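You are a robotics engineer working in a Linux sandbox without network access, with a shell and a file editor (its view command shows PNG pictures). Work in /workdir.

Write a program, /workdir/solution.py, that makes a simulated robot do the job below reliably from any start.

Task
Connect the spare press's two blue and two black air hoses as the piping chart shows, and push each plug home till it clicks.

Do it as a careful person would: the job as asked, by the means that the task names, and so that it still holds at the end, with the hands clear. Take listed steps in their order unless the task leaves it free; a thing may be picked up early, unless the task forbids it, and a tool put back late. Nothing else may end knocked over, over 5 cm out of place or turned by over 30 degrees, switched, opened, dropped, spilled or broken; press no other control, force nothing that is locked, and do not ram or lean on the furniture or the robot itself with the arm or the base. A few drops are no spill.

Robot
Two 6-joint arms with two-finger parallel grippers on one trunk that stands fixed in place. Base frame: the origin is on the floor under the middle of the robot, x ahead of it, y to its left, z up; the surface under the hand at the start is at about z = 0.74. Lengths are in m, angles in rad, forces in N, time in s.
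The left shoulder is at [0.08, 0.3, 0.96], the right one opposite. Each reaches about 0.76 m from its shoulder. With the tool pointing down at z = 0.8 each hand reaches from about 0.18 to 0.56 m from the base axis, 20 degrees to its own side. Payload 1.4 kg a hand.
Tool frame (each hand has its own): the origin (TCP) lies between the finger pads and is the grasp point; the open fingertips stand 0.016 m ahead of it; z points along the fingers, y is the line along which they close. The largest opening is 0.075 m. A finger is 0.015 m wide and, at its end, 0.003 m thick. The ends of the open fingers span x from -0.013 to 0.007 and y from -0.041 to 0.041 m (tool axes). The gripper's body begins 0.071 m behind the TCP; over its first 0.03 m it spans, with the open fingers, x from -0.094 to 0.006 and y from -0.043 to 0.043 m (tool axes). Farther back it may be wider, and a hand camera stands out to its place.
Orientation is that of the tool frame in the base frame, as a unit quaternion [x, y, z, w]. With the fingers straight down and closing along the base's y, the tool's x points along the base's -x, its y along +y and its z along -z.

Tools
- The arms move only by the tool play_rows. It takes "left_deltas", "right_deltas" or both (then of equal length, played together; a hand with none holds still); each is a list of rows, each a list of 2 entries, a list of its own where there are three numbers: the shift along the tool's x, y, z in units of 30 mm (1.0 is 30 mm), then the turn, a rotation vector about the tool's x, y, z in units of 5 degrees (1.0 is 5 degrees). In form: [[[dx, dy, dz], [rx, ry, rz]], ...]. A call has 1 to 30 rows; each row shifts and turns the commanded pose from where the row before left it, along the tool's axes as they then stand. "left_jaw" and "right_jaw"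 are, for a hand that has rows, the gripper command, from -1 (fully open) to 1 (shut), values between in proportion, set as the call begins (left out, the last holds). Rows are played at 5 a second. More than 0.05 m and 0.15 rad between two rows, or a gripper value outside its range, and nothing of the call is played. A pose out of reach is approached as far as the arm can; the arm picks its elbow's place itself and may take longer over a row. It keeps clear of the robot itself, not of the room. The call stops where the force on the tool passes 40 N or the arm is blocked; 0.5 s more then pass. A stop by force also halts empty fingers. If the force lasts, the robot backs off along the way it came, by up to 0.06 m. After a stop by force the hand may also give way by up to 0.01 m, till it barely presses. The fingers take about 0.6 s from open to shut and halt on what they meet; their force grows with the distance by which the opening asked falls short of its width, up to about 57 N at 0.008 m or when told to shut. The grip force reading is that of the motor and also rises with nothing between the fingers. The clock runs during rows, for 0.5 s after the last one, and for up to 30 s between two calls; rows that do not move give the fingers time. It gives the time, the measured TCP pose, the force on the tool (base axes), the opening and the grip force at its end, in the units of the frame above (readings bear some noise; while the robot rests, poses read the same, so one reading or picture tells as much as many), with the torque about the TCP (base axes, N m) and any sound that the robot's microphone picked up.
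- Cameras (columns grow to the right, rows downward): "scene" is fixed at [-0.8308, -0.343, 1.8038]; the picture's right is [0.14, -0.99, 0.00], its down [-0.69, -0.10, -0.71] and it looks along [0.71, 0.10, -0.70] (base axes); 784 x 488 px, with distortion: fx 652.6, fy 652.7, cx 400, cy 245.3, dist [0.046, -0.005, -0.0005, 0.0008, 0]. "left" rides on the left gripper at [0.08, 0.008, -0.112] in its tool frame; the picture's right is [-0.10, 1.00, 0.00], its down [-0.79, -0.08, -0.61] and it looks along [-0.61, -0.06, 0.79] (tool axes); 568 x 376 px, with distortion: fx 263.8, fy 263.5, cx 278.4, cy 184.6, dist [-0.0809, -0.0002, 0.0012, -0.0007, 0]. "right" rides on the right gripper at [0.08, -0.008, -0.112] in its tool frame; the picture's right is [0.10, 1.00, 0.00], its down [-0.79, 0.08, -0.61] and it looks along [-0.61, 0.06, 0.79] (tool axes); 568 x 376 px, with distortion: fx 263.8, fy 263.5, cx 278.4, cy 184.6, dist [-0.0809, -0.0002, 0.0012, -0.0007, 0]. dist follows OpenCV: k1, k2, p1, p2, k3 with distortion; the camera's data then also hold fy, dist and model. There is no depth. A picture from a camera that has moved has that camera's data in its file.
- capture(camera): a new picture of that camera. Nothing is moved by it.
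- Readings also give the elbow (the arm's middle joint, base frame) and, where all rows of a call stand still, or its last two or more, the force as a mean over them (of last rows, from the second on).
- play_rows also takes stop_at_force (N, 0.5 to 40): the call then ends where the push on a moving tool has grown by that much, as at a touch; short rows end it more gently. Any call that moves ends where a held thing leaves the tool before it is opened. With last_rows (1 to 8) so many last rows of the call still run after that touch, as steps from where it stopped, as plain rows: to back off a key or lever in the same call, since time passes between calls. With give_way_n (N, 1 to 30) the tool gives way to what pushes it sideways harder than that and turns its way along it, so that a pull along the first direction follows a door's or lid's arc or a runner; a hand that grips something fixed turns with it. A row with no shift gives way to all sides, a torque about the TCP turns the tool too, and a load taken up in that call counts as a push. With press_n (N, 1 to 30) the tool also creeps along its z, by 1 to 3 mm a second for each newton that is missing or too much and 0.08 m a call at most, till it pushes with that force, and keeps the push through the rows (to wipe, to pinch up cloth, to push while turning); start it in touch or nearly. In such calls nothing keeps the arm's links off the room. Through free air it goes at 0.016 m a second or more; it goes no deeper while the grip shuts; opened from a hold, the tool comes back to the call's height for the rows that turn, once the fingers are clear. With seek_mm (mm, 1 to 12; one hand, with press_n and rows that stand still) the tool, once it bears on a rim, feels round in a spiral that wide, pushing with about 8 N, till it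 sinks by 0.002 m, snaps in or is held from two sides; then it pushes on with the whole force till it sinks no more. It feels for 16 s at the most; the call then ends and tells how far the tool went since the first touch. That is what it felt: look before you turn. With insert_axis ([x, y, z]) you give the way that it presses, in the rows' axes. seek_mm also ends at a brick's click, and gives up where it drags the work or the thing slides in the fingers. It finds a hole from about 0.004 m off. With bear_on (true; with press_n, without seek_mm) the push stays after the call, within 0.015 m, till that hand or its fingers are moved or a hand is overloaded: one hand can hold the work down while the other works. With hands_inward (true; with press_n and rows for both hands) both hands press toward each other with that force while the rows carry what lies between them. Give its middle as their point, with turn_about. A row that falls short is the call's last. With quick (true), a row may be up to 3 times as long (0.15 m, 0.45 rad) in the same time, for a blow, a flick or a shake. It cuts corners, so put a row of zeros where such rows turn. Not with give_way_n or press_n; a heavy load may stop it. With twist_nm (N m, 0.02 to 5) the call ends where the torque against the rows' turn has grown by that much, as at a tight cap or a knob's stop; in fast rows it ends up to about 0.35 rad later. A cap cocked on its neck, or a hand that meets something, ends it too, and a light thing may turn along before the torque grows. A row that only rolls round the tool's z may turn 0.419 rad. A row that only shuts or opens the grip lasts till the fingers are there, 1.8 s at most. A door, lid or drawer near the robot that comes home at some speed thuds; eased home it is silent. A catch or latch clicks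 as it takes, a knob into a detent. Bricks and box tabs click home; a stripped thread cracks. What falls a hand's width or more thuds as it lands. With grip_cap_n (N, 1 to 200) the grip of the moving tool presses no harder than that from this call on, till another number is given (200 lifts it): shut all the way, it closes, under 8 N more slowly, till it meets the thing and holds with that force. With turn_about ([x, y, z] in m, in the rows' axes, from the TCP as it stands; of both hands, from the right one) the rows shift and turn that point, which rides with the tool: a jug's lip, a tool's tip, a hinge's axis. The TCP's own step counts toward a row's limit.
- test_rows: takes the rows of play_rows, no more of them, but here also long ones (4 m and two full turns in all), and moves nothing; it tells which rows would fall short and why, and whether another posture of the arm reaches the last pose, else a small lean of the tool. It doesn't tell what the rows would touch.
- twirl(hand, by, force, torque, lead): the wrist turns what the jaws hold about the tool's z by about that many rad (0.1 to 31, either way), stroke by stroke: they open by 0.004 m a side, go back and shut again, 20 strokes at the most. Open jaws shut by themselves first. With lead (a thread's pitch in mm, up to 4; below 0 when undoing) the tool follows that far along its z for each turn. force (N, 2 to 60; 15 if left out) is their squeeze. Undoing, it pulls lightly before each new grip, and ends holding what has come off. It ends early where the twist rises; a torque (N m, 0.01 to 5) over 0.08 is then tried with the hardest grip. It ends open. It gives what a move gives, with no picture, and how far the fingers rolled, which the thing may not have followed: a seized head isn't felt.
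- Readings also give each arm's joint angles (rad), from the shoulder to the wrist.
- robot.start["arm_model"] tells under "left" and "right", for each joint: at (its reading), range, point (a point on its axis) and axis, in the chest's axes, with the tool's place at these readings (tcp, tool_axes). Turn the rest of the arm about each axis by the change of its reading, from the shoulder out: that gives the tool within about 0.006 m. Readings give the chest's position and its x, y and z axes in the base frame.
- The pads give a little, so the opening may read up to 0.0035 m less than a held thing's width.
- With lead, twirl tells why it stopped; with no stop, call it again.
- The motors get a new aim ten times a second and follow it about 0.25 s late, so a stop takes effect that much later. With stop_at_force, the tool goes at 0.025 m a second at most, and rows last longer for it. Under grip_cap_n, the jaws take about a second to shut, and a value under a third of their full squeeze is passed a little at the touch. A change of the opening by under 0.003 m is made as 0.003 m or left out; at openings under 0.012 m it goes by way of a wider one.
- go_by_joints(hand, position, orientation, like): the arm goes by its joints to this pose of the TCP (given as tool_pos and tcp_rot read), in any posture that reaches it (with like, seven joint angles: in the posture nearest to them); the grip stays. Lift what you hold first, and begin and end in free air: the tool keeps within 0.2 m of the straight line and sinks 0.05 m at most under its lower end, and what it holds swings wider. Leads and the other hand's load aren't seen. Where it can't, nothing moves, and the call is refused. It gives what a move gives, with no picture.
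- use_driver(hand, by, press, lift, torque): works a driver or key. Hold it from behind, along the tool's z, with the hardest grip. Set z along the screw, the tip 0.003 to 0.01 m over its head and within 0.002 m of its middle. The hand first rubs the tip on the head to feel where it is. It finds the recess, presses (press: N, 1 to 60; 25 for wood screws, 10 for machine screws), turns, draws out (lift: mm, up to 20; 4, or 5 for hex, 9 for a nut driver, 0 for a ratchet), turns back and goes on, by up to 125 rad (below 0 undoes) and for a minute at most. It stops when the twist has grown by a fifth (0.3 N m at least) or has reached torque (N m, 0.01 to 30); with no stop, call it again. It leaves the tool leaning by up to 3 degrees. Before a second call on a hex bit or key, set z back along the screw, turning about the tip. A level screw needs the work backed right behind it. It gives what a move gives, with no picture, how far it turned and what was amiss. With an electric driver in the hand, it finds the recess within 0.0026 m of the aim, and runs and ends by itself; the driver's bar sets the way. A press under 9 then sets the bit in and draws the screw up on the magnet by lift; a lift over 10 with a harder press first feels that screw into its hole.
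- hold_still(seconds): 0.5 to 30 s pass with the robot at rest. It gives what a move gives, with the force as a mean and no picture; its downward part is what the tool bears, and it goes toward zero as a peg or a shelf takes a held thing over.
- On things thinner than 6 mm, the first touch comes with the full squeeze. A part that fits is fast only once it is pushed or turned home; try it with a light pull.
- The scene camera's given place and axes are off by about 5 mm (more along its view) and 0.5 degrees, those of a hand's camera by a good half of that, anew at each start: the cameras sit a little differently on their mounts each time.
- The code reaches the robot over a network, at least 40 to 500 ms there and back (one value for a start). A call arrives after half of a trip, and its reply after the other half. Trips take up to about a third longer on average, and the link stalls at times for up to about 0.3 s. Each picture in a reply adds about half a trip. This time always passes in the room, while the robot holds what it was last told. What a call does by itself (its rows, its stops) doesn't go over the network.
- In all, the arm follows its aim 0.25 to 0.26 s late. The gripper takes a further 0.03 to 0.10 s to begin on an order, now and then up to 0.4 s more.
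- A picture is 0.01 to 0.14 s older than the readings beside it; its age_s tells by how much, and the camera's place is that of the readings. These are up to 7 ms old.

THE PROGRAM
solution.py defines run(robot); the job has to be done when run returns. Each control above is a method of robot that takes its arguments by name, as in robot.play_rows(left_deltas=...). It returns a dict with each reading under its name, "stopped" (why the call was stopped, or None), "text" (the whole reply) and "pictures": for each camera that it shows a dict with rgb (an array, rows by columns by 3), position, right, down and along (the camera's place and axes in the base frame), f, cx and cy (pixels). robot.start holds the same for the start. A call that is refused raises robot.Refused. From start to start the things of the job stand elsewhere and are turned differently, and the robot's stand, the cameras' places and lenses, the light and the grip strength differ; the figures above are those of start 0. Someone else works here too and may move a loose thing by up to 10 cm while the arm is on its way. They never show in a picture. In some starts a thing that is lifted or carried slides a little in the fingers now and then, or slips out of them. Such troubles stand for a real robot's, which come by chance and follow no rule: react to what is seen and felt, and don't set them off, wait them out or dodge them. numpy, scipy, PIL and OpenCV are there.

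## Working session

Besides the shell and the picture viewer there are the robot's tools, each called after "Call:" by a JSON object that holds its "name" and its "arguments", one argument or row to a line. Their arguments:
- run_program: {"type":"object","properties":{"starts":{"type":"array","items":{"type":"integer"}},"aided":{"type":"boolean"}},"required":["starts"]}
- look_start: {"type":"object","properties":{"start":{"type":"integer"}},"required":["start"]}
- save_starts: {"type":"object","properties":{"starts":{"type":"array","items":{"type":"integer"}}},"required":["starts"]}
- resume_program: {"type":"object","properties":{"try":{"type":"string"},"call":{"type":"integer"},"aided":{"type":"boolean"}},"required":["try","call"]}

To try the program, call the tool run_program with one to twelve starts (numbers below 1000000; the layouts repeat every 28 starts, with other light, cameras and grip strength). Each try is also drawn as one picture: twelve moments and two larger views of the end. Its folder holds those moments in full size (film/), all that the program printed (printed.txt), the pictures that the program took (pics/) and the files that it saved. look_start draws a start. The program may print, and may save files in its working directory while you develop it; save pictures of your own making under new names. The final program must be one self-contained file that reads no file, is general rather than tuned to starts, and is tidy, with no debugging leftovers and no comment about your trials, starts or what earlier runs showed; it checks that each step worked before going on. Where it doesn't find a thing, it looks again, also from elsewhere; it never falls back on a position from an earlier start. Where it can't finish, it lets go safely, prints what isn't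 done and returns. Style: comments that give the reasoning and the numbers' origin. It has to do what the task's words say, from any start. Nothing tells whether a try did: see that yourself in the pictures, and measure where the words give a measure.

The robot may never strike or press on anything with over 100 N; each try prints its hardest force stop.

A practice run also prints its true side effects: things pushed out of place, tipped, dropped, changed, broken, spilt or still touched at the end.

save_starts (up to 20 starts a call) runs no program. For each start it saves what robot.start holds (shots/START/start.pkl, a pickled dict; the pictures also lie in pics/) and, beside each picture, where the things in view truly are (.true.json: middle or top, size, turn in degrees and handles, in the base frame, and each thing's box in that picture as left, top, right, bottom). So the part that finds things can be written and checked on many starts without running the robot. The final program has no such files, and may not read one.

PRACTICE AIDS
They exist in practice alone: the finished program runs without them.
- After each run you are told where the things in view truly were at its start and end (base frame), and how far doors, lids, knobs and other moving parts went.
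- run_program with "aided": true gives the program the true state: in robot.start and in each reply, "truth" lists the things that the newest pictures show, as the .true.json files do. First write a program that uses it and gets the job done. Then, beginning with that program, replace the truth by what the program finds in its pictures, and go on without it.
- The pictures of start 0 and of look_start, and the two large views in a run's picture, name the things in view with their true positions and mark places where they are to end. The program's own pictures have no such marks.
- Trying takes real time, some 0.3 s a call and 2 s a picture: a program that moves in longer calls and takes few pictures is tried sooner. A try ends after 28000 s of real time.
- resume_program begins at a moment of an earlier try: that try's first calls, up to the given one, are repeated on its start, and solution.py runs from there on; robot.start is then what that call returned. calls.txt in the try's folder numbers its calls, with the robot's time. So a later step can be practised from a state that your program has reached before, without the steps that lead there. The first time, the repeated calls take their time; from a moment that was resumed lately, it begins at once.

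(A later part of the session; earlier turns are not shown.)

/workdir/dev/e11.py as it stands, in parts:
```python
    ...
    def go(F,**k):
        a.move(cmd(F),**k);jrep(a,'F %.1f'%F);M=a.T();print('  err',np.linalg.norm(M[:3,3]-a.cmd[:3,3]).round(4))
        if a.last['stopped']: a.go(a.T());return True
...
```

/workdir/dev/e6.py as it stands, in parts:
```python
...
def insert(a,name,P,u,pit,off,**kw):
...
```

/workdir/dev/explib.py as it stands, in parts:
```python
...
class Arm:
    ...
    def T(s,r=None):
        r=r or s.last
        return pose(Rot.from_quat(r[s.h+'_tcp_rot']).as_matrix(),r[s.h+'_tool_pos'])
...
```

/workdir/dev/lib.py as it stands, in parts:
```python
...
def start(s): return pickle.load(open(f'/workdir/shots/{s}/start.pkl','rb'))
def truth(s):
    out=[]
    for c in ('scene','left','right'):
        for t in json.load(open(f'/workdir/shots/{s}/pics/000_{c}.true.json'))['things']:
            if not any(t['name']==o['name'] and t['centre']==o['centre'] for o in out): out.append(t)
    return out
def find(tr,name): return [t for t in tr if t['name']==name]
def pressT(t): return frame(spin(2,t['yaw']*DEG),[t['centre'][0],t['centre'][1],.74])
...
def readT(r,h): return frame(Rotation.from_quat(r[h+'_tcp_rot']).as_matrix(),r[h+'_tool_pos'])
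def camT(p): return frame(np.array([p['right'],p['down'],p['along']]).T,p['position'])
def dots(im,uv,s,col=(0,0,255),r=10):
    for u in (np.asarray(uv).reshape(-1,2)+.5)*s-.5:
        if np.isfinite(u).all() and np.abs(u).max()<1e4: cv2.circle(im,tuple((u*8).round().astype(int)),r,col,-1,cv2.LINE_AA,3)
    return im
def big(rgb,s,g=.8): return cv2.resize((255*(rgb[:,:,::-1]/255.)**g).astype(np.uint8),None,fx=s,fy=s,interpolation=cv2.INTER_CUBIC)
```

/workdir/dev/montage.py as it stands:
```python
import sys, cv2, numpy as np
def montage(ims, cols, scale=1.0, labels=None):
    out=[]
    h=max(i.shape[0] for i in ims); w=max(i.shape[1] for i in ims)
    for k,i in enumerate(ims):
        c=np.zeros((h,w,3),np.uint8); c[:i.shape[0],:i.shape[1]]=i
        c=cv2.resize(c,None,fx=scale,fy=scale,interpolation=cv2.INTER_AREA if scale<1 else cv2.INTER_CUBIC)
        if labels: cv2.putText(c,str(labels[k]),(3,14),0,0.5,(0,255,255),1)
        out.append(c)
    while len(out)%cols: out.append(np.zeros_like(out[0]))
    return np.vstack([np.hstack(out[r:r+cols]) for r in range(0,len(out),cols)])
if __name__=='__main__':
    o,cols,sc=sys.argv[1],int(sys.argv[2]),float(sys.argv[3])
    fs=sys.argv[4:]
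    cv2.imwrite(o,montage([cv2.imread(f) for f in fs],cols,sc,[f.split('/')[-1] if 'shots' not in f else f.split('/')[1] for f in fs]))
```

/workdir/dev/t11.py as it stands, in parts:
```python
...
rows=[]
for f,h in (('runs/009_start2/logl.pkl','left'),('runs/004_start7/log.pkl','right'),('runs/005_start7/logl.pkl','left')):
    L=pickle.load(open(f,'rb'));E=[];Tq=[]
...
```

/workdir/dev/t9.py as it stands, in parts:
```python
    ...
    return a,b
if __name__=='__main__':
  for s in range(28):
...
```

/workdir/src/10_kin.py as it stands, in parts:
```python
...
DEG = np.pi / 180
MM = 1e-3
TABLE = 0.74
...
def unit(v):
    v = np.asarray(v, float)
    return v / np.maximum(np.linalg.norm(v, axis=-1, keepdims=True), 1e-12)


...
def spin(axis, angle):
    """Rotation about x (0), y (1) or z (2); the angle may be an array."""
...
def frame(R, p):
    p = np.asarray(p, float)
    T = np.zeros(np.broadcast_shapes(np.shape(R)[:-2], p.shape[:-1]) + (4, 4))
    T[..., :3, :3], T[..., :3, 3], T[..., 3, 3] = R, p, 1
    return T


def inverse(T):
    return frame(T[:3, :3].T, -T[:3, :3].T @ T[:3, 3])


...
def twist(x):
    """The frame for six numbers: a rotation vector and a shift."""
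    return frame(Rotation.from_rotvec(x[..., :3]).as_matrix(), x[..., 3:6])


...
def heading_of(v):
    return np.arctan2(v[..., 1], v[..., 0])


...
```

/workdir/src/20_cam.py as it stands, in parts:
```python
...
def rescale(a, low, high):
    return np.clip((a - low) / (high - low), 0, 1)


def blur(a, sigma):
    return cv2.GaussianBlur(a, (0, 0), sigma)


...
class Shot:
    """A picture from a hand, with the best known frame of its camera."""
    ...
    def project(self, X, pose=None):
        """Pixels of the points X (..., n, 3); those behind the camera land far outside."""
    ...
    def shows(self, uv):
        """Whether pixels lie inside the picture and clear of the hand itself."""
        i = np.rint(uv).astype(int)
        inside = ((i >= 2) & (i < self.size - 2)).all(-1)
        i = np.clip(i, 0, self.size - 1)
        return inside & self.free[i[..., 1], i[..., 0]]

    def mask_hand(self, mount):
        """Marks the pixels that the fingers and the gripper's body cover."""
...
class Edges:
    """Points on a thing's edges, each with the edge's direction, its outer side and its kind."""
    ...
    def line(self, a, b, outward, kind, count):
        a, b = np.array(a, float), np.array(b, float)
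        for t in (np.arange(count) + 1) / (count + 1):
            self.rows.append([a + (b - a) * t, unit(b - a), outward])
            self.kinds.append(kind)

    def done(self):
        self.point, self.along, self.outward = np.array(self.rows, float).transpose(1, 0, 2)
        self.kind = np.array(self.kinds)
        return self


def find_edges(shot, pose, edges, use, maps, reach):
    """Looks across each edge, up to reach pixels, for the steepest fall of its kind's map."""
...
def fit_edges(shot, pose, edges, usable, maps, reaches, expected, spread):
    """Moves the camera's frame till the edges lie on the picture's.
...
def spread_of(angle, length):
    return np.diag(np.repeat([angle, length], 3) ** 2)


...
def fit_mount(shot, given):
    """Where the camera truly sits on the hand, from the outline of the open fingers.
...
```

View /tmp/m.png

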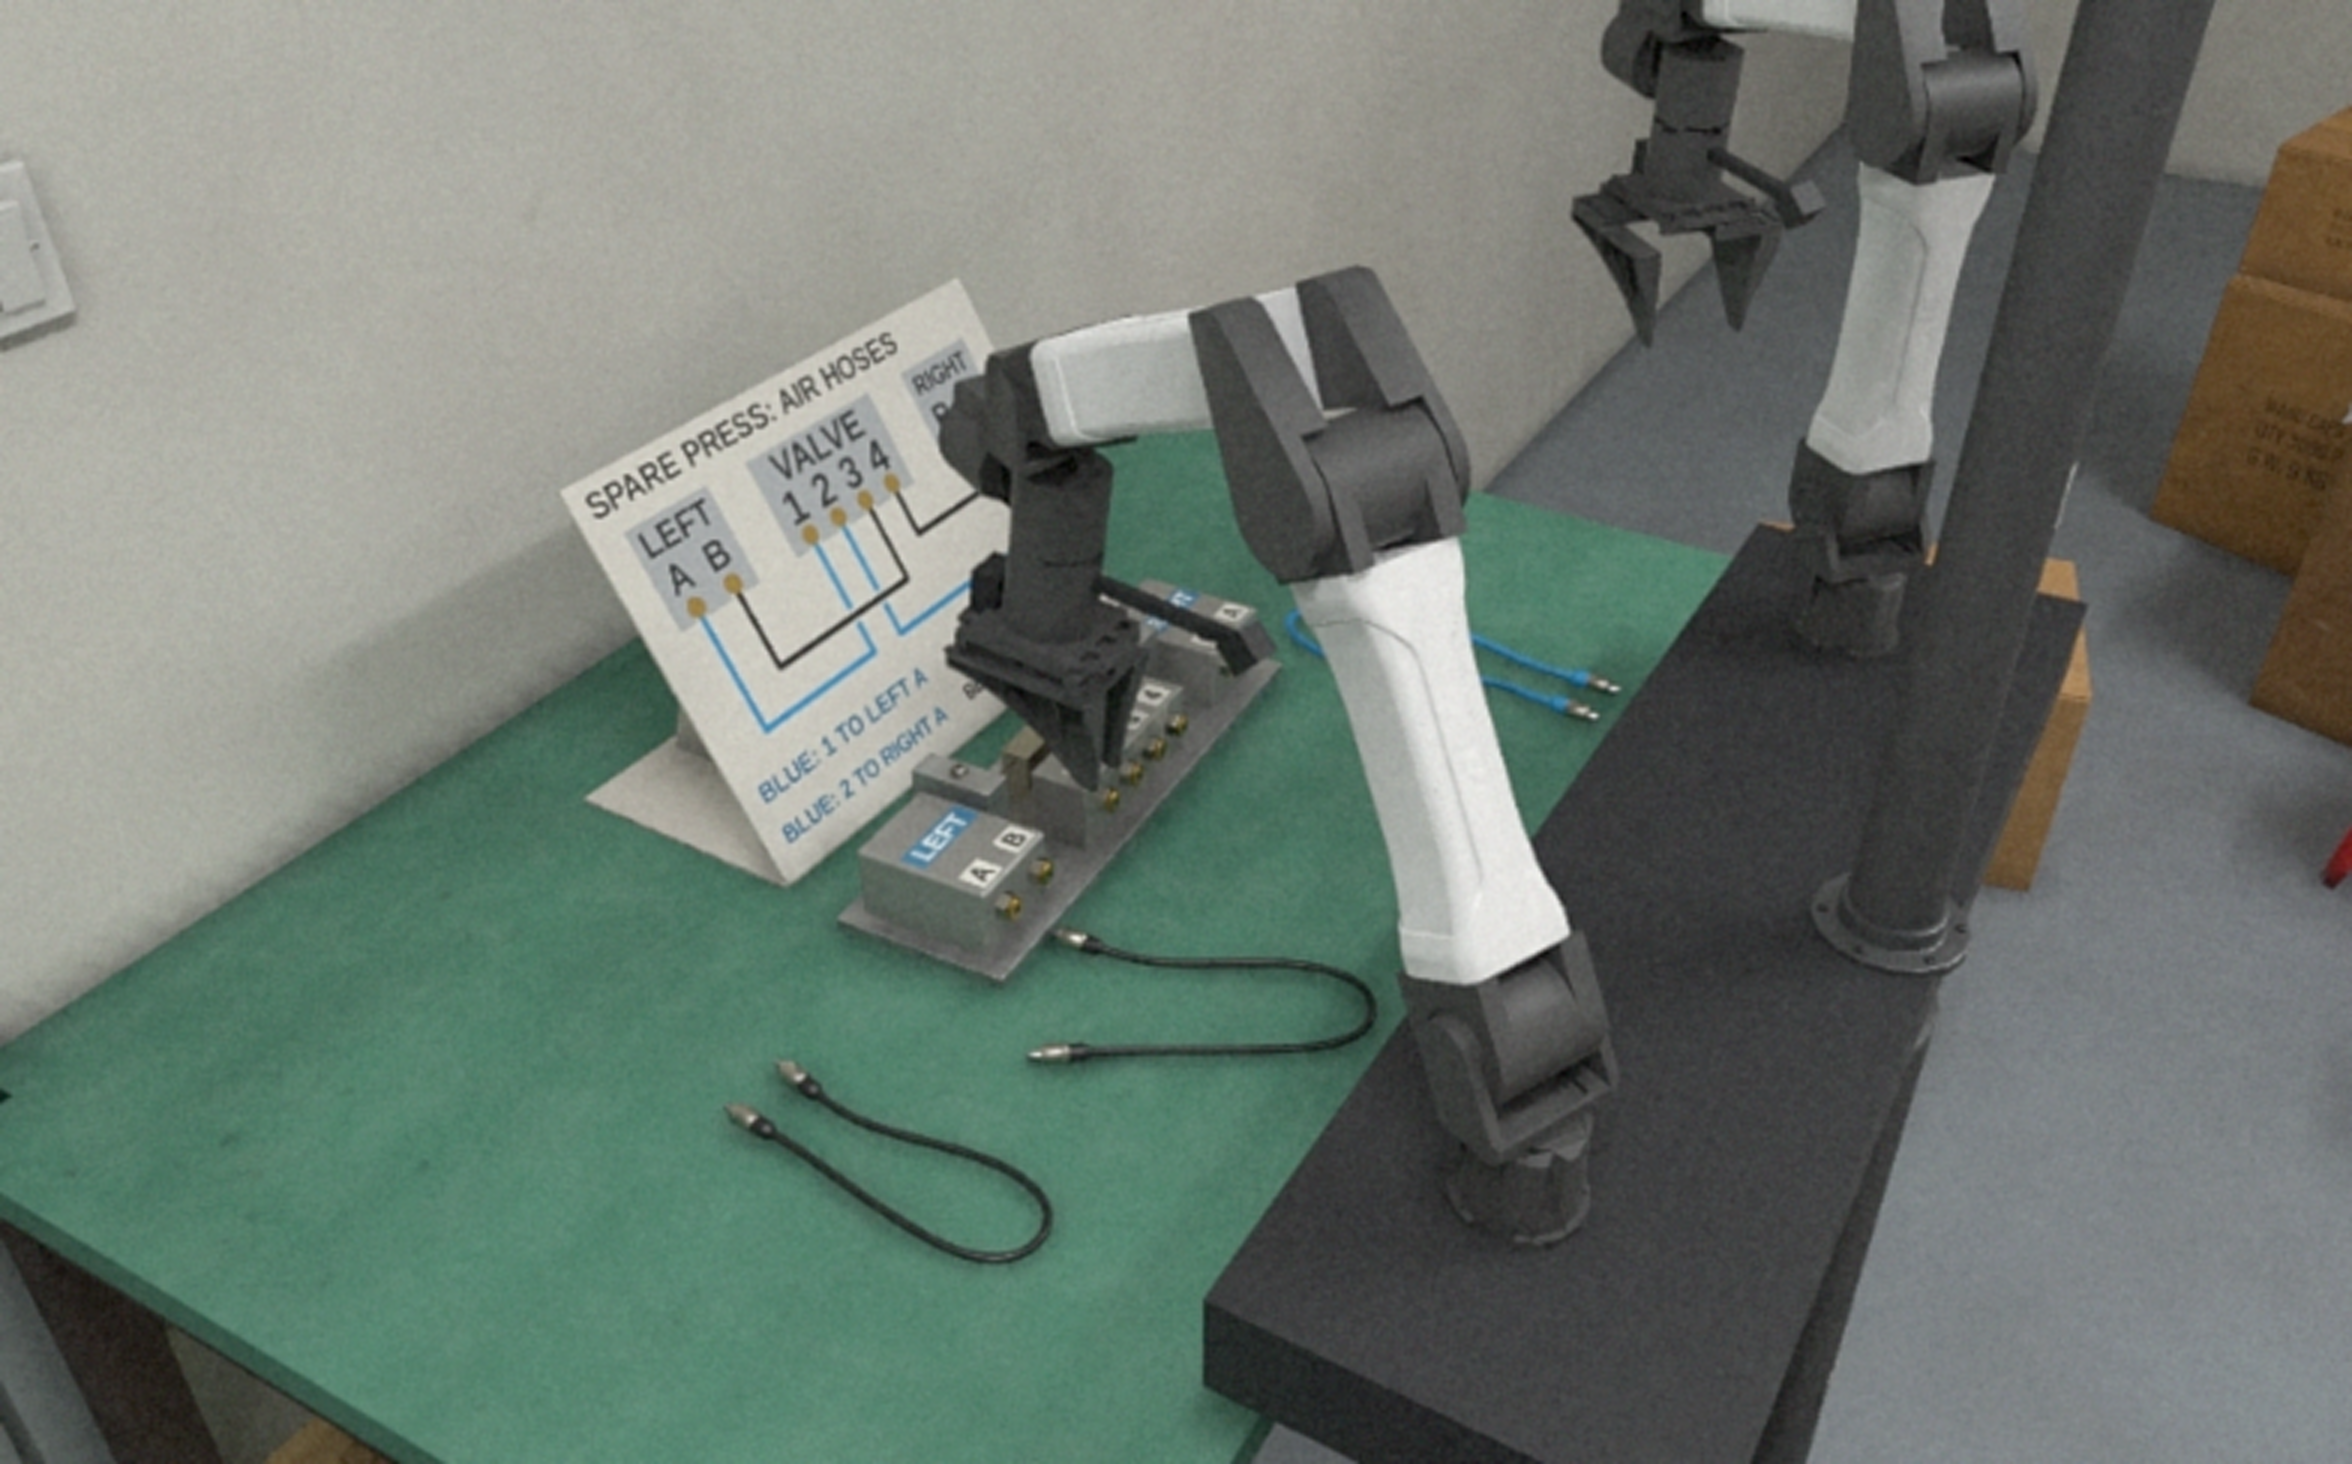

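```bash
cd /workdir; python3 - <<'E'
import sys;sys.path.insert(0,'dev')
from lib import *
L=pickle.load(open('runs/010_start2/logl.pkl','rb'))
a=big(L[0]['pic']['rgb'],2);b=big(L[0]['pic']['rgb'][140:265,205:345],6)[:752]
cv2.imwrite('/tmp/m.png',np.hstack([a,cv2.resize(b,(840,752))]))
E
```

```text
(no output)
```

View /tmp/m.png

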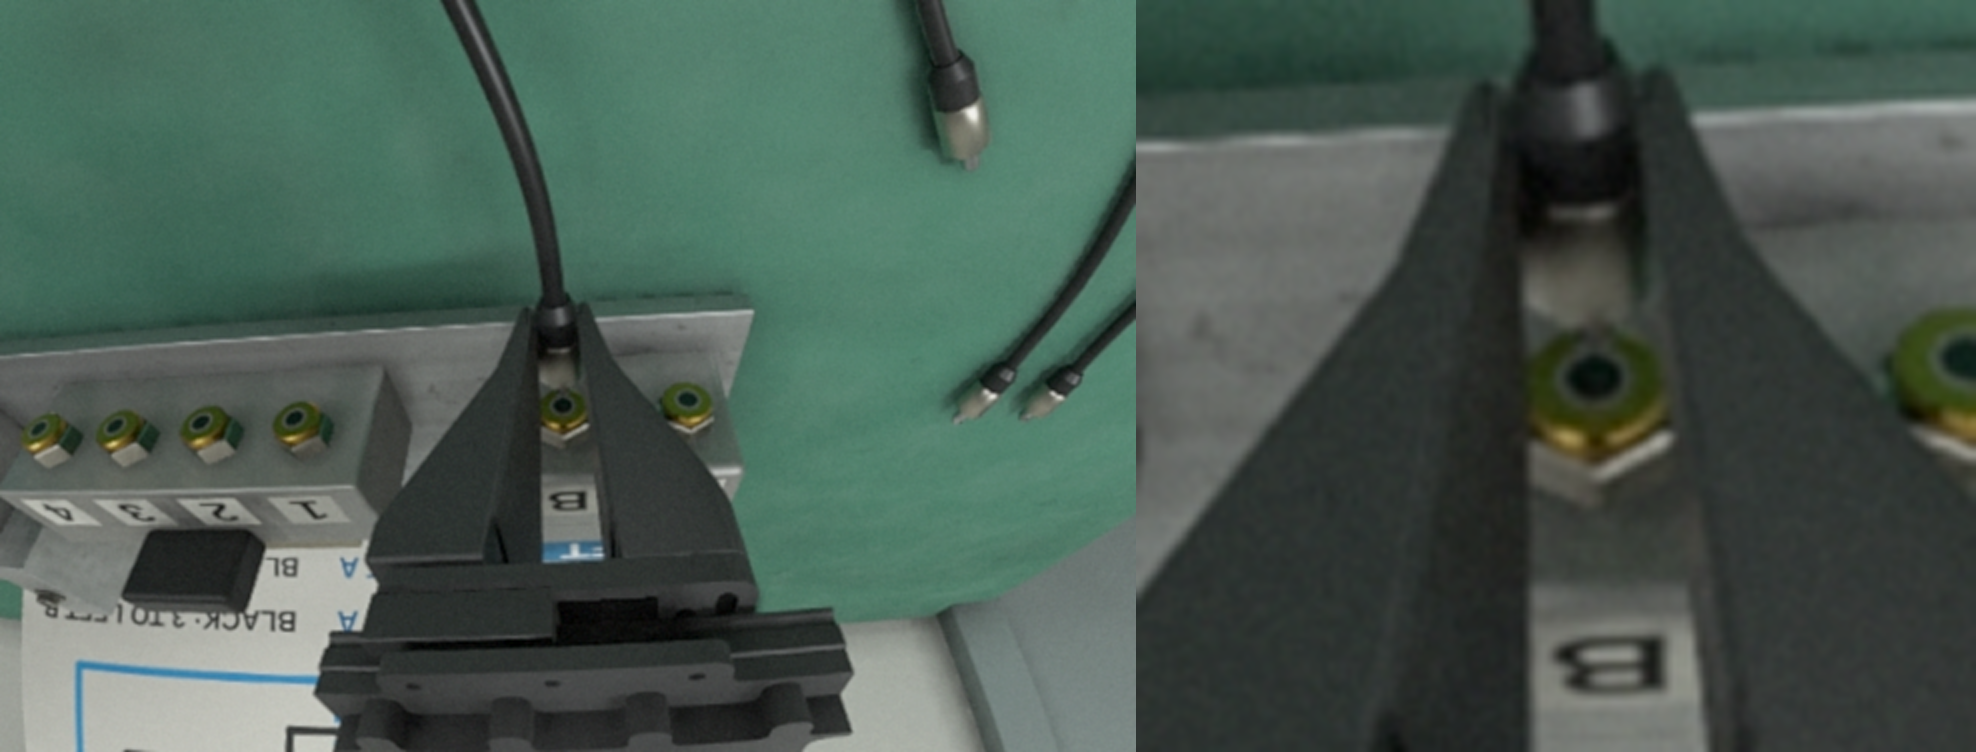

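```bash
cd /workdir; cat > src/30_press.py <<'E'


# ---------------------------------------------------------------- the press
# Its frame: u runs from LEFT to RIGHT, v backwards, z up from the table. The sizes were measured
# in hand pictures, with the plate's 0.42 m as the scale.

PORT_U = {'LEFT A': -0.18, 'LEFT B': -0.14, '1': -0.051, '2': -0.017, '3': 0.017, '4': 0.051,
          'RIGHT B': 0.14, 'RIGHT A': 0.18}
MOUTH_V, PORT_Z, BORE, RING = -0.059, 0.046, 2.5 * MM, 7.6 * MM
PLATE_U, PLATE_V, PLATE_TOP, BLOCK_TOP = 0.21, 0.065, 0.008, 0.064
PORT_LABEL, NAME_LABEL = (0.011, -0.044, -0.024), (0.127, 0.193, 0.0, 0.02)
PRESS_BOXES = np.array([[(-PLATE_U, -PLATE_V, 0), (PLATE_U, PLATE_V, PLATE_TOP)],
                        [(-0.0705, -0.047, 0), (0.0705, -0.007, BLOCK_TOP)],  # valve
                        [(-0.022, -0.022, 0), (0.022, -0.009, 0.094)],  # its knob
                        [(-0.104, 0.005, 0), (0.104, 0.05, 0.06)],  # rams and work
                        [(-0.195, -0.047, 0), (-0.123, 0.048, BLOCK_TOP)],  # cylinders
                        [(0.123, -0.047, 0), (0.195, 0.048, BLOCK_TOP)],
                        [(-0.125, -0.008, 0), (-0.104, 0.05, 0.086)],  # uprights
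                        [(0.104, -0.008, 0), (0.125, 0.05, 0.086)]])


def mouth(port):
    return np.array([PORT_U[port], MOUTH_V, PORT_Z])


def press_edges():
    edges = Edges()

    def label(u0, u1, v0, v1, kind, count):
        for v, out in ((v0, -1), (v1, 1)):
            edges.line((u0, v, BLOCK_TOP), (u1, v, BLOCK_TOP), (0, out, 0), kind, count)
        for u, out in ((u0, -1), (u1, 1)):
            edges.line((u, v0, BLOCK_TOP), (u, v1, BLOCK_TOP), (out, 0, 0), kind, 3)

    for port, u in PORT_U.items():
        label(u - PORT_LABEL[0], u + PORT_LABEL[0], *PORT_LABEL[1:], 'white', 3)
        for kind, radius, angles in (('bore', BORE, range(0, 360, 45)), ('brass', RING, range(180, 361, 36))):
            for angle in angles:
                out = spin(1, -angle * DEG)[:, 0]
                point, along = mouth(port) + radius * out, np.cross(out, (0, 1, 0)) * MM
                edges.line(point - along, point + along, out, kind, 1)
    for s in (-1, 1):
        label(*sorted((s * NAME_LABEL[0], s * NAME_LABEL[1])), *NAME_LABEL[2:], 'blue', 7)
        edges.line((s * PLATE_U, -PLATE_V, PLATE_TOP), (s * PLATE_U, PLATE_V, PLATE_TOP), (s, 0, 0), 'plate', 12)
    edges.line((-PLATE_U, -PLATE_V, PLATE_TOP), (PLATE_U, -PLATE_V, PLATE_TOP), (0, -1, 0), 'plate', 48)
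    return edges.done()


PRESS_EDGES = press_edges()


def press_maps(shot, sigma):
    """For each kind of edge a map that is higher on its inner side, whatever the exposure."""
    r, g, b = np.log(blur(shot.rgb, sigma) + 12).transpose(2, 0, 1)
    light = (r + g + b) / 3
    return {'white': light, 'bore': -0.7 * light, 'blue': 0.6 * (b - r), 'brass': r - b,
            'plate': r - g + 0.3 * light}


def hidden_by_press(X, eye):
    way = eye - X + 1e-9
    ends = (PRESS_BOXES[:, :, None] + np.array([1, -1])[:, None, None] * MM - X) / way
    enter, leave = ends.min(1).max(-1), ends.max(1).min(-1)
    return ((leave > np.maximum(enter, 0)) & (enter < 1)).any(0)


def press_score(shot, maps, poses, across):
    """For each camera frame, how well the press's parts stand out from what lies beside them."""
    pick = np.flatnonzero(PRESS_EDGES.kind != 'bore')[::2]
    point, out = PRESS_EDGES.point[pick], PRESS_EDGES.outward[pick] * across
    kinds = list(maps)
    layer = np.tile([kinds.index(kind) for kind in PRESS_EDGES.kind[pick]], 2)
    stack = np.pad(np.where(shot.free, np.array(list(maps.values())), np.nan), ((0, 0), (1, 1), (1, 1)),
                   constant_values=np.nan)
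    X, scores = np.vstack([point - out, point + out]).astype(np.float32), []
    for part in np.array_split(poses.astype(np.float32), len(poses) // 500 + 1):
        i = np.clip(shot.project(X, part) + 1.5, 0, shot.size + 1).astype(int)
        inner, outer = np.split(stack[layer, i[..., 1], i[..., 0]], 2, axis=1)
        scores.append(np.nansum(np.clip((inner - outer) / 0.2, -1, 1) - 0.25, axis=1))
    return np.concatenate(scores)


def climb(shot, poses, keep):
    """Lets the best camera frames wander uphill side by side, and drops the poorer as they go."""
    rng = np.random.default_rng(0)
    for sigma, across, step, rounds in ((2.0, 6 * MM, 1.0, 5), (1.4, 4 * MM, 0.6, 5), (1.0, 2.5 * MM, 0.3, 5)):
        maps = press_maps(shot, sigma)
        poses = poses[np.argsort(-press_score(shot, maps, poses, across))[:keep]]
        for _ in range(rounds):
            # Turning about the press's part nearest the camera leaves the picture about in place.
            pivot = frame(np.eye(3), np.c_[poses[:, 0, 3].clip(-0.15, 0.15), np.tile((-0.04, 0.05), (len(poses), 1))])
            nudge = rng.normal(size=(16, len(poses), 6)) * np.repeat([1.5 * DEG, 3.5 * MM], 3) * step
            nudge[0] = 0
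            tried = pivot @ twist(nudge) @ np.linalg.inv(pivot) @ poses
            scores = press_score(shot, maps, tried.reshape(-1, 4, 4), across).reshape(16, -1)
            poses = tried[scores.argmax(0), np.arange(len(poses))]
        keep = max(keep // 3, 3)
    return poses[np.argsort(-scores.max(0))[:3]]


def fit_press(shot, starts, expected, spread, plugged=()):
    """The camera's frame relative to the press and what the picture tells of it, or None."""
    edges, maps = PRESS_EDGES, press_maps(shot, 0.7)
    on_port = np.isin(edges.kind, ('bore', 'brass'))
    covered = np.zeros(len(on_port), bool)
    for port in plugged:
        covered |= on_port & (np.abs(edges.point[:, 0] - PORT_U[port]) < 0.012)

    def usable(pose):
        to_eye = pose[:3, 3] - edges.point
        slant, far = unit(to_eye), np.linalg.norm(to_eye, axis=1) > 0.3
        return (shot.shows(shot.project(edges.point, pose)) & ~hidden_by_press(edges.point, pose[:3, 3]) & ~covered
                & np.where(on_port, -slant[:, 1] > 0.4, slant[:, 2] > 0.25) & ~(far & (edges.kind == 'bore')))

    fits = [fit_edges(shot, pose, edges, usable, maps, (4, 3, 2, 1.5), expected, spread) for pose in starts]
    pose, info, use, hit = max(fits, key=lambda fit: fit[3].sum() - 0.4 * fit[2].sum())
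    marks = edges.kind != 'plate'
    if (hit & marks).sum() < 20 or (hit & marks).sum() < 0.55 * (use & marks).sum() or hit.sum() < 0.6 * use.sum():
        return None
    return pose, info


def search_press(shot):
    """Camera frames, relative to the press, to begin a fit from when it may stand anywhere in view."""
    x, y = np.meshgrid(np.arange(-0.1, 0.8, 0.012), np.arange(-0.8, 0.8, 0.012))
    places = np.c_[x.ravel(), y.ravel(), np.full(x.size, TABLE)]
    uv = shot.project(places)
    near = np.linalg.norm(places - shot.pose[:3, 3], axis=1) < 0.62
    places = places[near & ((uv > -40) & (uv < shot.size + 40)).all(1)]
    # Its ports face the robot, give or take 40 degrees.
    yaws = heading_of(places) - np.pi / 2 + np.arange(-40, 41, 5)[:, None] * DEG
    poses = np.linalg.inv(frame(spin(2, yaws), places).reshape(-1, 4, 4)) @ shot.pose
    return climb(shot, poses, 120) if len(poses) else []
E
python3 - <<'E'
s=open('/workdir/src/10_kin.py').read()
s=s.replace("""    return frame(Rotation.from_rotvec(x[..., :3]).as_matrix(), x[..., 3:6])""","""    R = Rotation.from_rotvec(np.array(x[..., :3]).reshape(-1, 3)).as_matrix()
    return frame(R.reshape(x.shape[:-1] + (3, 3)), x[..., 3:])""")
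open('/workdir/src/10_kin.py','w').write(s)
E
cat > dev/v4.py <<'E'
from lib import *
L=pickle.load(open('runs/004_start7/log.pkl','rb'));st=start(7);h='right'
M0=inverse(readT(st,h))@camT(st['pictures'][h]);M,_=fit_mount(Shot(st['pictures'][h],None,.075),M0)
P=pressT(find(truth(7),'spare press')[0]);ims=[];out=[]
for k,e in enumerate(L):
    C=readT(e['read'],h)@M;sh=Shot(e['pic'],C,e['read'][h+'_width']);sh.mask_hand(M);t=time.time()
    c=search_press(sh);t1=time.time()-t
    f=fit_press(sh,c,c[0],spread_of(.2,.1))
    if f is None: print(k,'none');continue
    d=P@f[0];print(k,round(t1,1),round(time.time()-t-t1,2),((d[:3,3]-C[:3,3])*1e3).round(1),(Rotation.from_matrix(d[:3,:3]@C[:3,:3].T).as_rotvec()/DEG).round(1),(np.sqrt(np.diag(np.linalg.inv(f[1])))*1e3).round(1))
    out.append((k,f[0]))
    if k%8==0: ims.append(dots(big(e['pic']['rgb'],1.6),sh.project(PRESS_EDGES.point,f[0]),1.6,r=7))
pickle.dump(out,open('/tmp/v4.pkl','wb'))
cv2.imwrite('/tmp/m.png',montage(ims,2))
E
python3 dev/v4.py
```

```text
0 1.1 0.02 [4.6 0.3 0.8] [-2.6  2.5  1. ] [4.2 2.5 1.3 0.8 1.2 0.7]
1 1.1 0.03 [ 4.7 -2.   0.1] [-3.   2.1  1. ] [3.8 2.1 1.3 0.7 1.1 0.5]
2 1.2 0.03 [ 3.2 -3.9 -0.3] [-3.6  1.3  1. ] [3.6 2.2 1.3 0.8 1.  0.4]
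3 1.2 0.03 [ 2.8 -5.1 -3. ] [-4.   0.7  0.8] [3.7 1.9 1.2 0.6 1.  0.5]
4 1.1 0.03 [  1.2  -9.3 -11.2] [-5.2  1.9  0.4] [3.8 1.7 1.2 0.5 1.  0.5]
5 1.1 0.03 [ 0.2 -8.  -6.2] [-4.   0.7  0.5] [4.  1.8 1.2 0.6 1.  0.5]
6 1.2 0.03 [10.3  0.2  8.9] [-1.7 -1.8  0.7] [3.4 2.  1.2 0.7 0.9 0.4]
7 1.2 0.03 [ 4.9 -2.5 -0.6] [-3.3  2.2  0.8] [3.5 2.  1.1 0.7 0.9 0.4]
8 1.1 0.03 [ 5.1 -0.8 -0.2] [-2.7  2.7  0.8] [3.9 2.2 1.2 0.7 1.  0.6]
9 1.1 0.03 [ 5.4  1.6 -0.4] [-1.9  3.   0.8] [4.6 2.8 1.6 0.7 1.3 1. ]
10 1.2 0.03 [12.6  3.9  5.4] [-2.1  4.5  0.9] [7.6 3.5 1.7 1.1 2.4 1.1]
11 1.2 0.03 [9.9 0.4 3.1] [-2.3  3.8  0.8] [5.4 2.6 1.4 0.8 1.7 0.7]
12 1.3 0.04 [ 9.4 -1.6  2.5] [-2.8  3.4  0.8] [5.9 2.7 1.5 0.9 1.8 0.6]
13 1.3 0.03 [ 9.4 -2.7  2.6] [-3.3  2.8  0.8] [6.6 2.8 1.6 1.  2.1 0.5]
14 1.3 0.03 [25.7  0.6 18.4] [-4.9  6.5  0.8] [6.5 2.9 1.6 1.  2.  0.4]
15 1.3 0.04 [ 8.2 -5.1  0.7] [-4.1  1.7  0.7] [5.2 2.7 1.2 0.9 1.6 0.4]
16 1.3 0.03 [ 8.2 -4.4 -0.7] [-4.6  1.2  0.6] [5.4 2.7 1.2 0.8 1.6 0.5]
17 1.3 0.03 [ 9.  -5.5 -1.2] [-4.7  1.   0.6] [4.6 2.5 1.1 0.7 1.4 0.5]
18 1.3 0.03 [11.  -8.9 -1.3] [-4.9  1.3  0.7] [5.4 2.9 0.8 0.8 1.5 0.6]
19 1.3 0.03 [27.3 -1.7 29.5] [-6.6  8.8  0.8] [8.4 2.9 0.8 0.8 2.3 0.4]
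20 1.3 0.03 [27.2 -2.2 29.8] [-6.   9.1  0.9] [7.7 2.5 0.7 0.7 2.1 0.3]
21 none
22 none
23 1.3 0.03 [10.  -0.9 10.9] [-4.5  4.7  0.3] [6.2 3.  0.8 0.9 1.7 0.8]
24 none
25 none
26 1.3 0.03 [14.1 -0.1  6.2] [-2.3  4.1  1.2] [9.3 6.5 1.8 1.8 2.5 1.6]
27 none
28 none
29 none
30 none
31 1.2 0.03 [27.6  2.7 24.8] [-3.5 10.   1.7] [13.1 18.4  6.3  3.   3.9  4.3]
32 1.4 0.03 [ 1.5 -1.9 -3.4] [-2.1  1.5  1. ] [7.5 3.1 1.  1.2 2.9 1. ]
```

View /tmp/m.png

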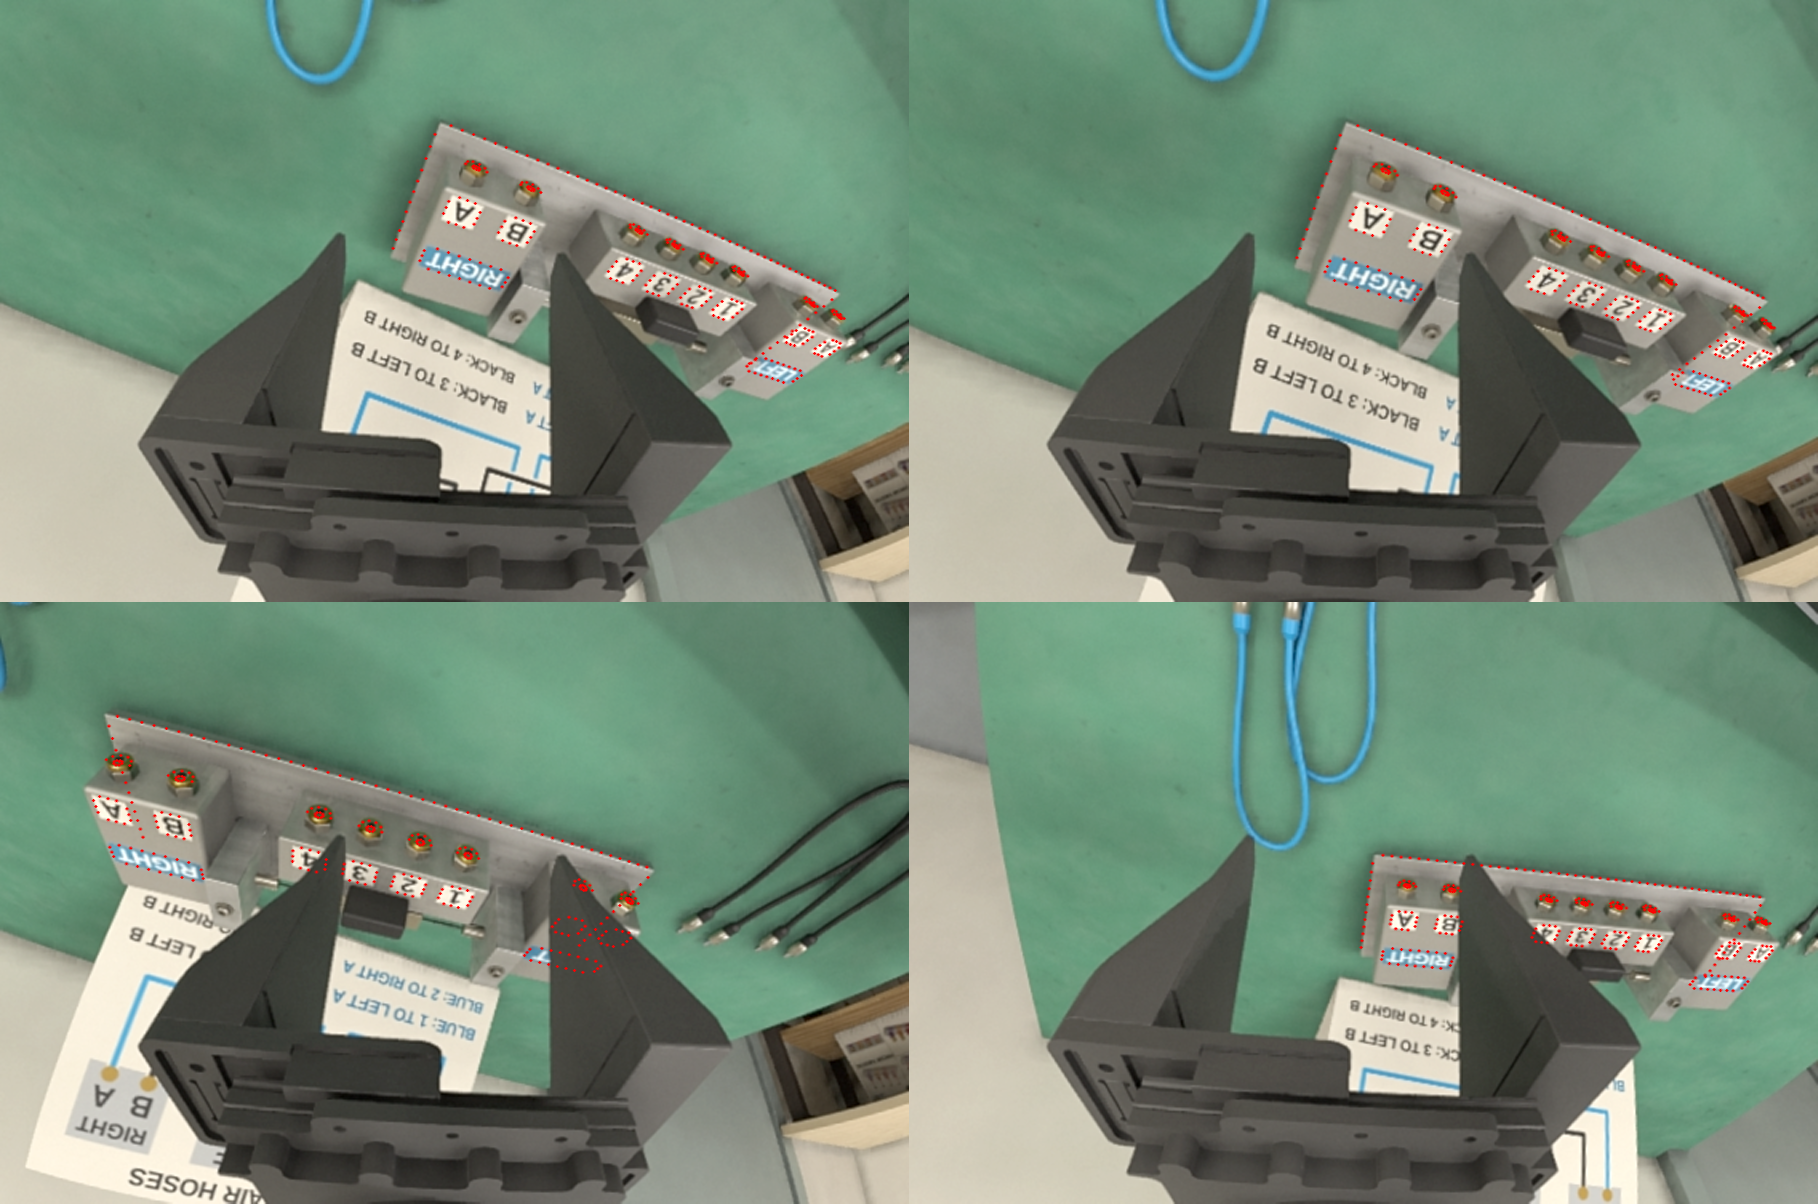

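```bash
cd /workdir; cat > dev/v5.py <<'E'
from lib import *
import lib
G=vars(lib)
names='la lb l1 l2 mv pz bore ring bt lw lv0 lv1 nu0 nu1 nv0 nv1'.split()
x=np.array([.18,.14,.051,.017,-.059,.046,.0025,.0076,.064,.011,-.044,-.024,.127,.193,0,.02])
def build(x):
    la,lb,l1,l2,mv,pz,bore,ring,bt,lw,lv0,lv1,nu0,nu1,nv0,nv1=x
    G.update(PORT_U=dict(zip(PORT_U,[-la,-lb,-l1,-l2,l2,l1,lb,la])),MOUTH_V=mv,PORT_Z=pz,BORE=bore,RING=ring,BLOCK_TOP=bt,PORT_LABEL=(lw,lv0,lv1),NAME_LABEL=(nu0,nu1,nv0,nv1))
    G['PRESS_BOXES'][[1,4,5],1,2]=bt
    G['PRESS_EDGES']=G['press_edges']();return G['PRESS_EDGES']
def load(f,s,h,sel):
    L=pickle.load(open(f,'rb'));st=start(s);M0=inverse(readT(st,h))@camT(st['pictures'][h]);M,_=fit_mount(Shot(st['pictures'][h],None,.075),M0);out=[]
    P=pressT(find(truth(s),'spare press')[0])
    for e in L[sel]:
        if e['pic']['rgb'].shape[1]!=568: continue
        sh=Shot(e['pic'],readT(e['read'],h)@M,e['read'][h+'_width']);sh.mask_hand(M)
        c=climb(sh,frame(np.eye(3),[0,0,0])@inverse(P)@sh.pose@twist(np.random.default_rng(0).normal(size=(4000,6))*np.repeat([3*DEG,.008],3)),60)
        out.append([sh,c[0],e,h,M,s])
    return out
if __name__=='__main__':
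  D=load('runs/004_start7/log.pkl',7,'right',slice(None))+load('runs/010_start2/logl.pkl',2,'left',slice(0,18,4))+load('runs/009_start2/logl.pkl',2,'left',slice(-6,None,2))
  for it in range(7):
    E=build(x);H=np.eye(len(x))*1e3;g=np.zeros(len(x));dP=[(build(x+e*1e-5).point-build(x).point) for e in np.eye(len(x))];E=build(x);keep=[];hs=[]
    for d in D:
        sh=d[0];maps=press_maps(sh,.7)
        def usable(pose):
            te=pose[:3,3]-E.point;sl=unit(te);on=np.isin(E.kind,('bore','brass'))
            return sh.shows(sh.project(E.point,pose))&~hidden_by_press(E.point,pose[:3,3])&np.where(on,-sl[:,1]>.4,sl[:,2]>.25)&~((np.linalg.norm(te,axis=1)>.3)&(E.kind=='bore'))
        pose,info,use,hit=fit_edges(sh,d[1],E,usable,maps,(5,4,3,2),d[1],spread_of(.2,.1));d[1]=pose;hs.append(hit.sum()/max(use.sum(),1))
        if hs[-1]<.45: continue
        f,n,s=find_edges(sh,pose,E,use,maps,2.5);X=E.point[use];r=((sh.project(X,pose)-f)*n).sum(1);w=rescale(s,.02,.06)/(1+(r/.6)**2)
        A=np.array([((sh.project(X,pose@twist(e*1e-5))-f)*n).sum(1)-r for e in np.eye(6)]).T/1e-5
        B=np.array([((sh.project(X+q[use],pose)-f)*n).sum(1)-r for q in dP]).T/1e-5
        S=np.linalg.solve(A.T@(A*w[:,None]),A.T@(np.c_[B,r]*w[:,None]));Br=np.c_[B,r]-A@S
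        H+=Br[:,:-1].T@(Br[:,:-1]*w[:,None]);g+=Br[:,:-1].T@(w*Br[:,-1]);keep.append((d,S))
    dx=-np.linalg.solve(H,g);x=x+dx
    for d,S in keep: d[1]=d[1]@twist(-S@np.r_[dx,1])
    print(len(keep),np.median(hs).round(2),dict(zip(names,(x*1e3).round(2).tolist())))
  print((np.sqrt(np.diag(np.linalg.inv(H)))*.4e3).round(2));print(np.round(hs,2))
  for d in D:
    P=pressT(find(truth(d[5]),'spare press')[0]);c=P@d[1];C=d[0].pose
    print(((c[:3,3]-C[:3,3])*1e3).round(1),(Rotation.from_matrix(c[:3,:3]@C[:3,:3].T).as_rotvec()/DEG).round(1),end=' | ')
E
python3 dev/v5.py
```

```text
39 0.73 {'la': 179.45, 'lb': 139.5, 'l1': 50.77, 'l2': 16.92, 'mv': -58.9, 'pz': 44.57, 'bore': 2.44, 'ring': 7.42, 'bt': 63.34, 'lw': 11.22, 'lv0': -44.68, 'lv1': -23.8, 'nu0': 126.94, 'nu1': 192.29, 'nv0': -0.03, 'nv1': 20.33}
39 0.78 {'la': 179.39, 'lb': 139.46, 'l1': 50.75, 'l2': 16.92, 'mv': -58.79, 'pz': 43.47, 'bore': 2.36, 'ring': 7.23, 'bt': 62.91, 'lw': 11.25, 'lv0': -45.0, 'lv1': -23.63, 'nu0': 127.06, 'nu1': 192.24, 'nv0': 0.05, 'nv1': 20.5}
39 0.81 {'la': 179.35, 'lb': 139.44, 'l1': 50.73, 'l2': 16.91, 'mv': -59.01, 'pz': 43.03, 'bore': 2.32, 'ring': 7.06, 'bt': 62.91, 'lw': 11.26, 'lv0': -45.47, 'lv1': -23.4, 'nu0': 127.05, 'nu1': 192.16, 'nv0': 0.08, 'nv1': 20.56}
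39 0.82 {'la': 179.29, 'lb': 139.39, 'l1': 50.72, 'l2': 16.91, 'mv': -59.41, 'pz': 42.95, 'bore': 2.28, 'ring': 6.95, 'bt': 63.12, 'lw': 11.26, 'lv0': -46.86, 'lv1': -23.15, 'nu0': 126.86, 'nu1': 191.95, 'nv0': 0.04, 'nv1': 20.6}
39 0.86 {'la': 179.32, 'lb': 139.43, 'l1': 50.74, 'l2': 16.91, 'mv': -59.35, 'pz': 42.96, 'bore': 2.27, 'ring': 6.93, 'bt': 63.05, 'lw': 11.26, 'lv0': -47.75, 'lv1': -22.96, 'nu0': 126.77, 'nu1': 191.88, 'nv0': 0.07, 'nv1': 20.68}
39 0.9 {'la': 179.37, 'lb': 139.46, 'l1': 50.75, 'l2': 16.92, 'mv': -59.15, 'pz': 42.99, 'bore': 2.27, 'ring': 6.95, 'bt': 62.89, 'lw': 11.26, 'lv0': -48.05, 'lv1': -22.88, 'nu0': 126.8, 'nu1': 191.89, 'nv0': 0.15, 'nv1': 20.73}
39 0.92 {'la': 179.38, 'lb': 139.47, 'l1': 50.76, 'l2': 16.92, 'mv': -59.06, 'pz': 43.0, 'bore': 2.28, 'ring': 6.95, 'bt': 62.81, 'lw': 11.26, 'lv0': -48.18, 'lv1': -22.87, 'nu0': 126.87, 'nu1': 191.9, 'nv0': 0.19, 'nv1': 20.72}
[0.05 0.05 0.03 0.02 0.08 0.08 0.02 0.02 0.08 0.01 0.12 0.1  0.1  0.07 0.08 0.08]
[0.97 0.95 0.98 0.96 0.96 0.95 0.97 0.98 0.97 0.97 0.87 0.93 0.93 0.91 0.94 0.93 0.96 0.97 0.87 0.85 0.86 0.84 0.87 0.86 0.84 0.92 0.89 0.95 0.97 0.98 0.87 0.81 0.86 0.84 0.86 0.9  0.85 0.87 0.84]
[5.  1.4 0.4] [-2.7  2.6  1. ] | [ 5.1 -0.5 -0.4] [-3.3  2.1  0.9] | [ 4.5 -2.6 -1.5] [-3.8  1.5  0.9] | [ 4.2 -5.  -4.4] [-4.   0.9  0.9] | [  2.3  -9.7 -12.7] [-5.2  2.   0.5] | [ 0.6 -8.8 -8.2] [-3.8  0.6  0.7] | [11.3  1.1  7.4] [-1.8 -1.7  0.7] | [ 5.3 -1.3 -1.4] [-3.5  2.2  0.7] | [ 5.7  0.3 -0.7] [-2.8  2.8  0.7] | [ 5.3  2.5 -1.1] [-2.   2.9  0.7] | [10.7  4.7  1.4] [-2.   3.8  0.8] | [11.6  1.7  2.9] [-2.4  4.1  0.8] | [11.8  0.5  3.8] [-3.1  3.8  0.7] | [11.9 -0.9  3.9] [-3.7  3.3  0.7] | [12.5 -2.   3.6] [-4.1  3.   0.7] | [12.7 -3.4  2.1] [-4.4  2.5  0.7] | [13.  -4.   1.2] [-4.7  2.1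  0.8] | [13.3 -5.1  0.3] [-4.9  1.8  0.7] | [13.2 -8.3 -2.8] [-4.9  1.3  0.6] | [12.7 -6.2 -0.7] [-5.   2.1  0.7] | [15.1 -5.   5.1] [-4.8  3.7  0.7] | [11.7 -4.4  0.5] [-4.3  2.9  0.6] | [10.6 -2.8  1.1] [-3.8  3.3  0.6] | [10.6 -0.8  1.8] [-3.4  3.7  0.5] | [10.6  0.9  2. ] [-2.6  4.2  0.5] | [15.   0.7  5.1] [-2.3  4.1  1.1] | [12.8 -0.2  3. ] [-3.6  2.7  1.3] | [12.7 -0.8  5.7] [-4.2  3.   0.4] | [2.3 2.4 4.7] [-3.2  2.4 -0.2] | [15.4  0.2  4.9] [-2.3  5.4  1.6] | [ 7.5  0.3 -0.7] [-2.3  2.5  1. ] | [-0.8 -6.  -2. ] [ 0.1 -0.7  1.2] | [-1.3 -6.  -2.2] [ 0.2 -0.8  1. ] | [-1.5 -6.4 -2.8] [ 0.2 -0.5  0.9] | [-3.2 -7.  -2.5] [ 0.2 -0.2  0.6] | [-3.9 -7.4 -1.6] [0.1 0.2 0.5] | [-2.4 -6.6 -2.9] [ 0.3 -0.6  0.8] | [-5.4 -6.2 -5. ] [ 0.5 -0.9  0.3] | [-3.6 -6.1 -6.9] [ 0.3 -2.1  1.1] | 
```

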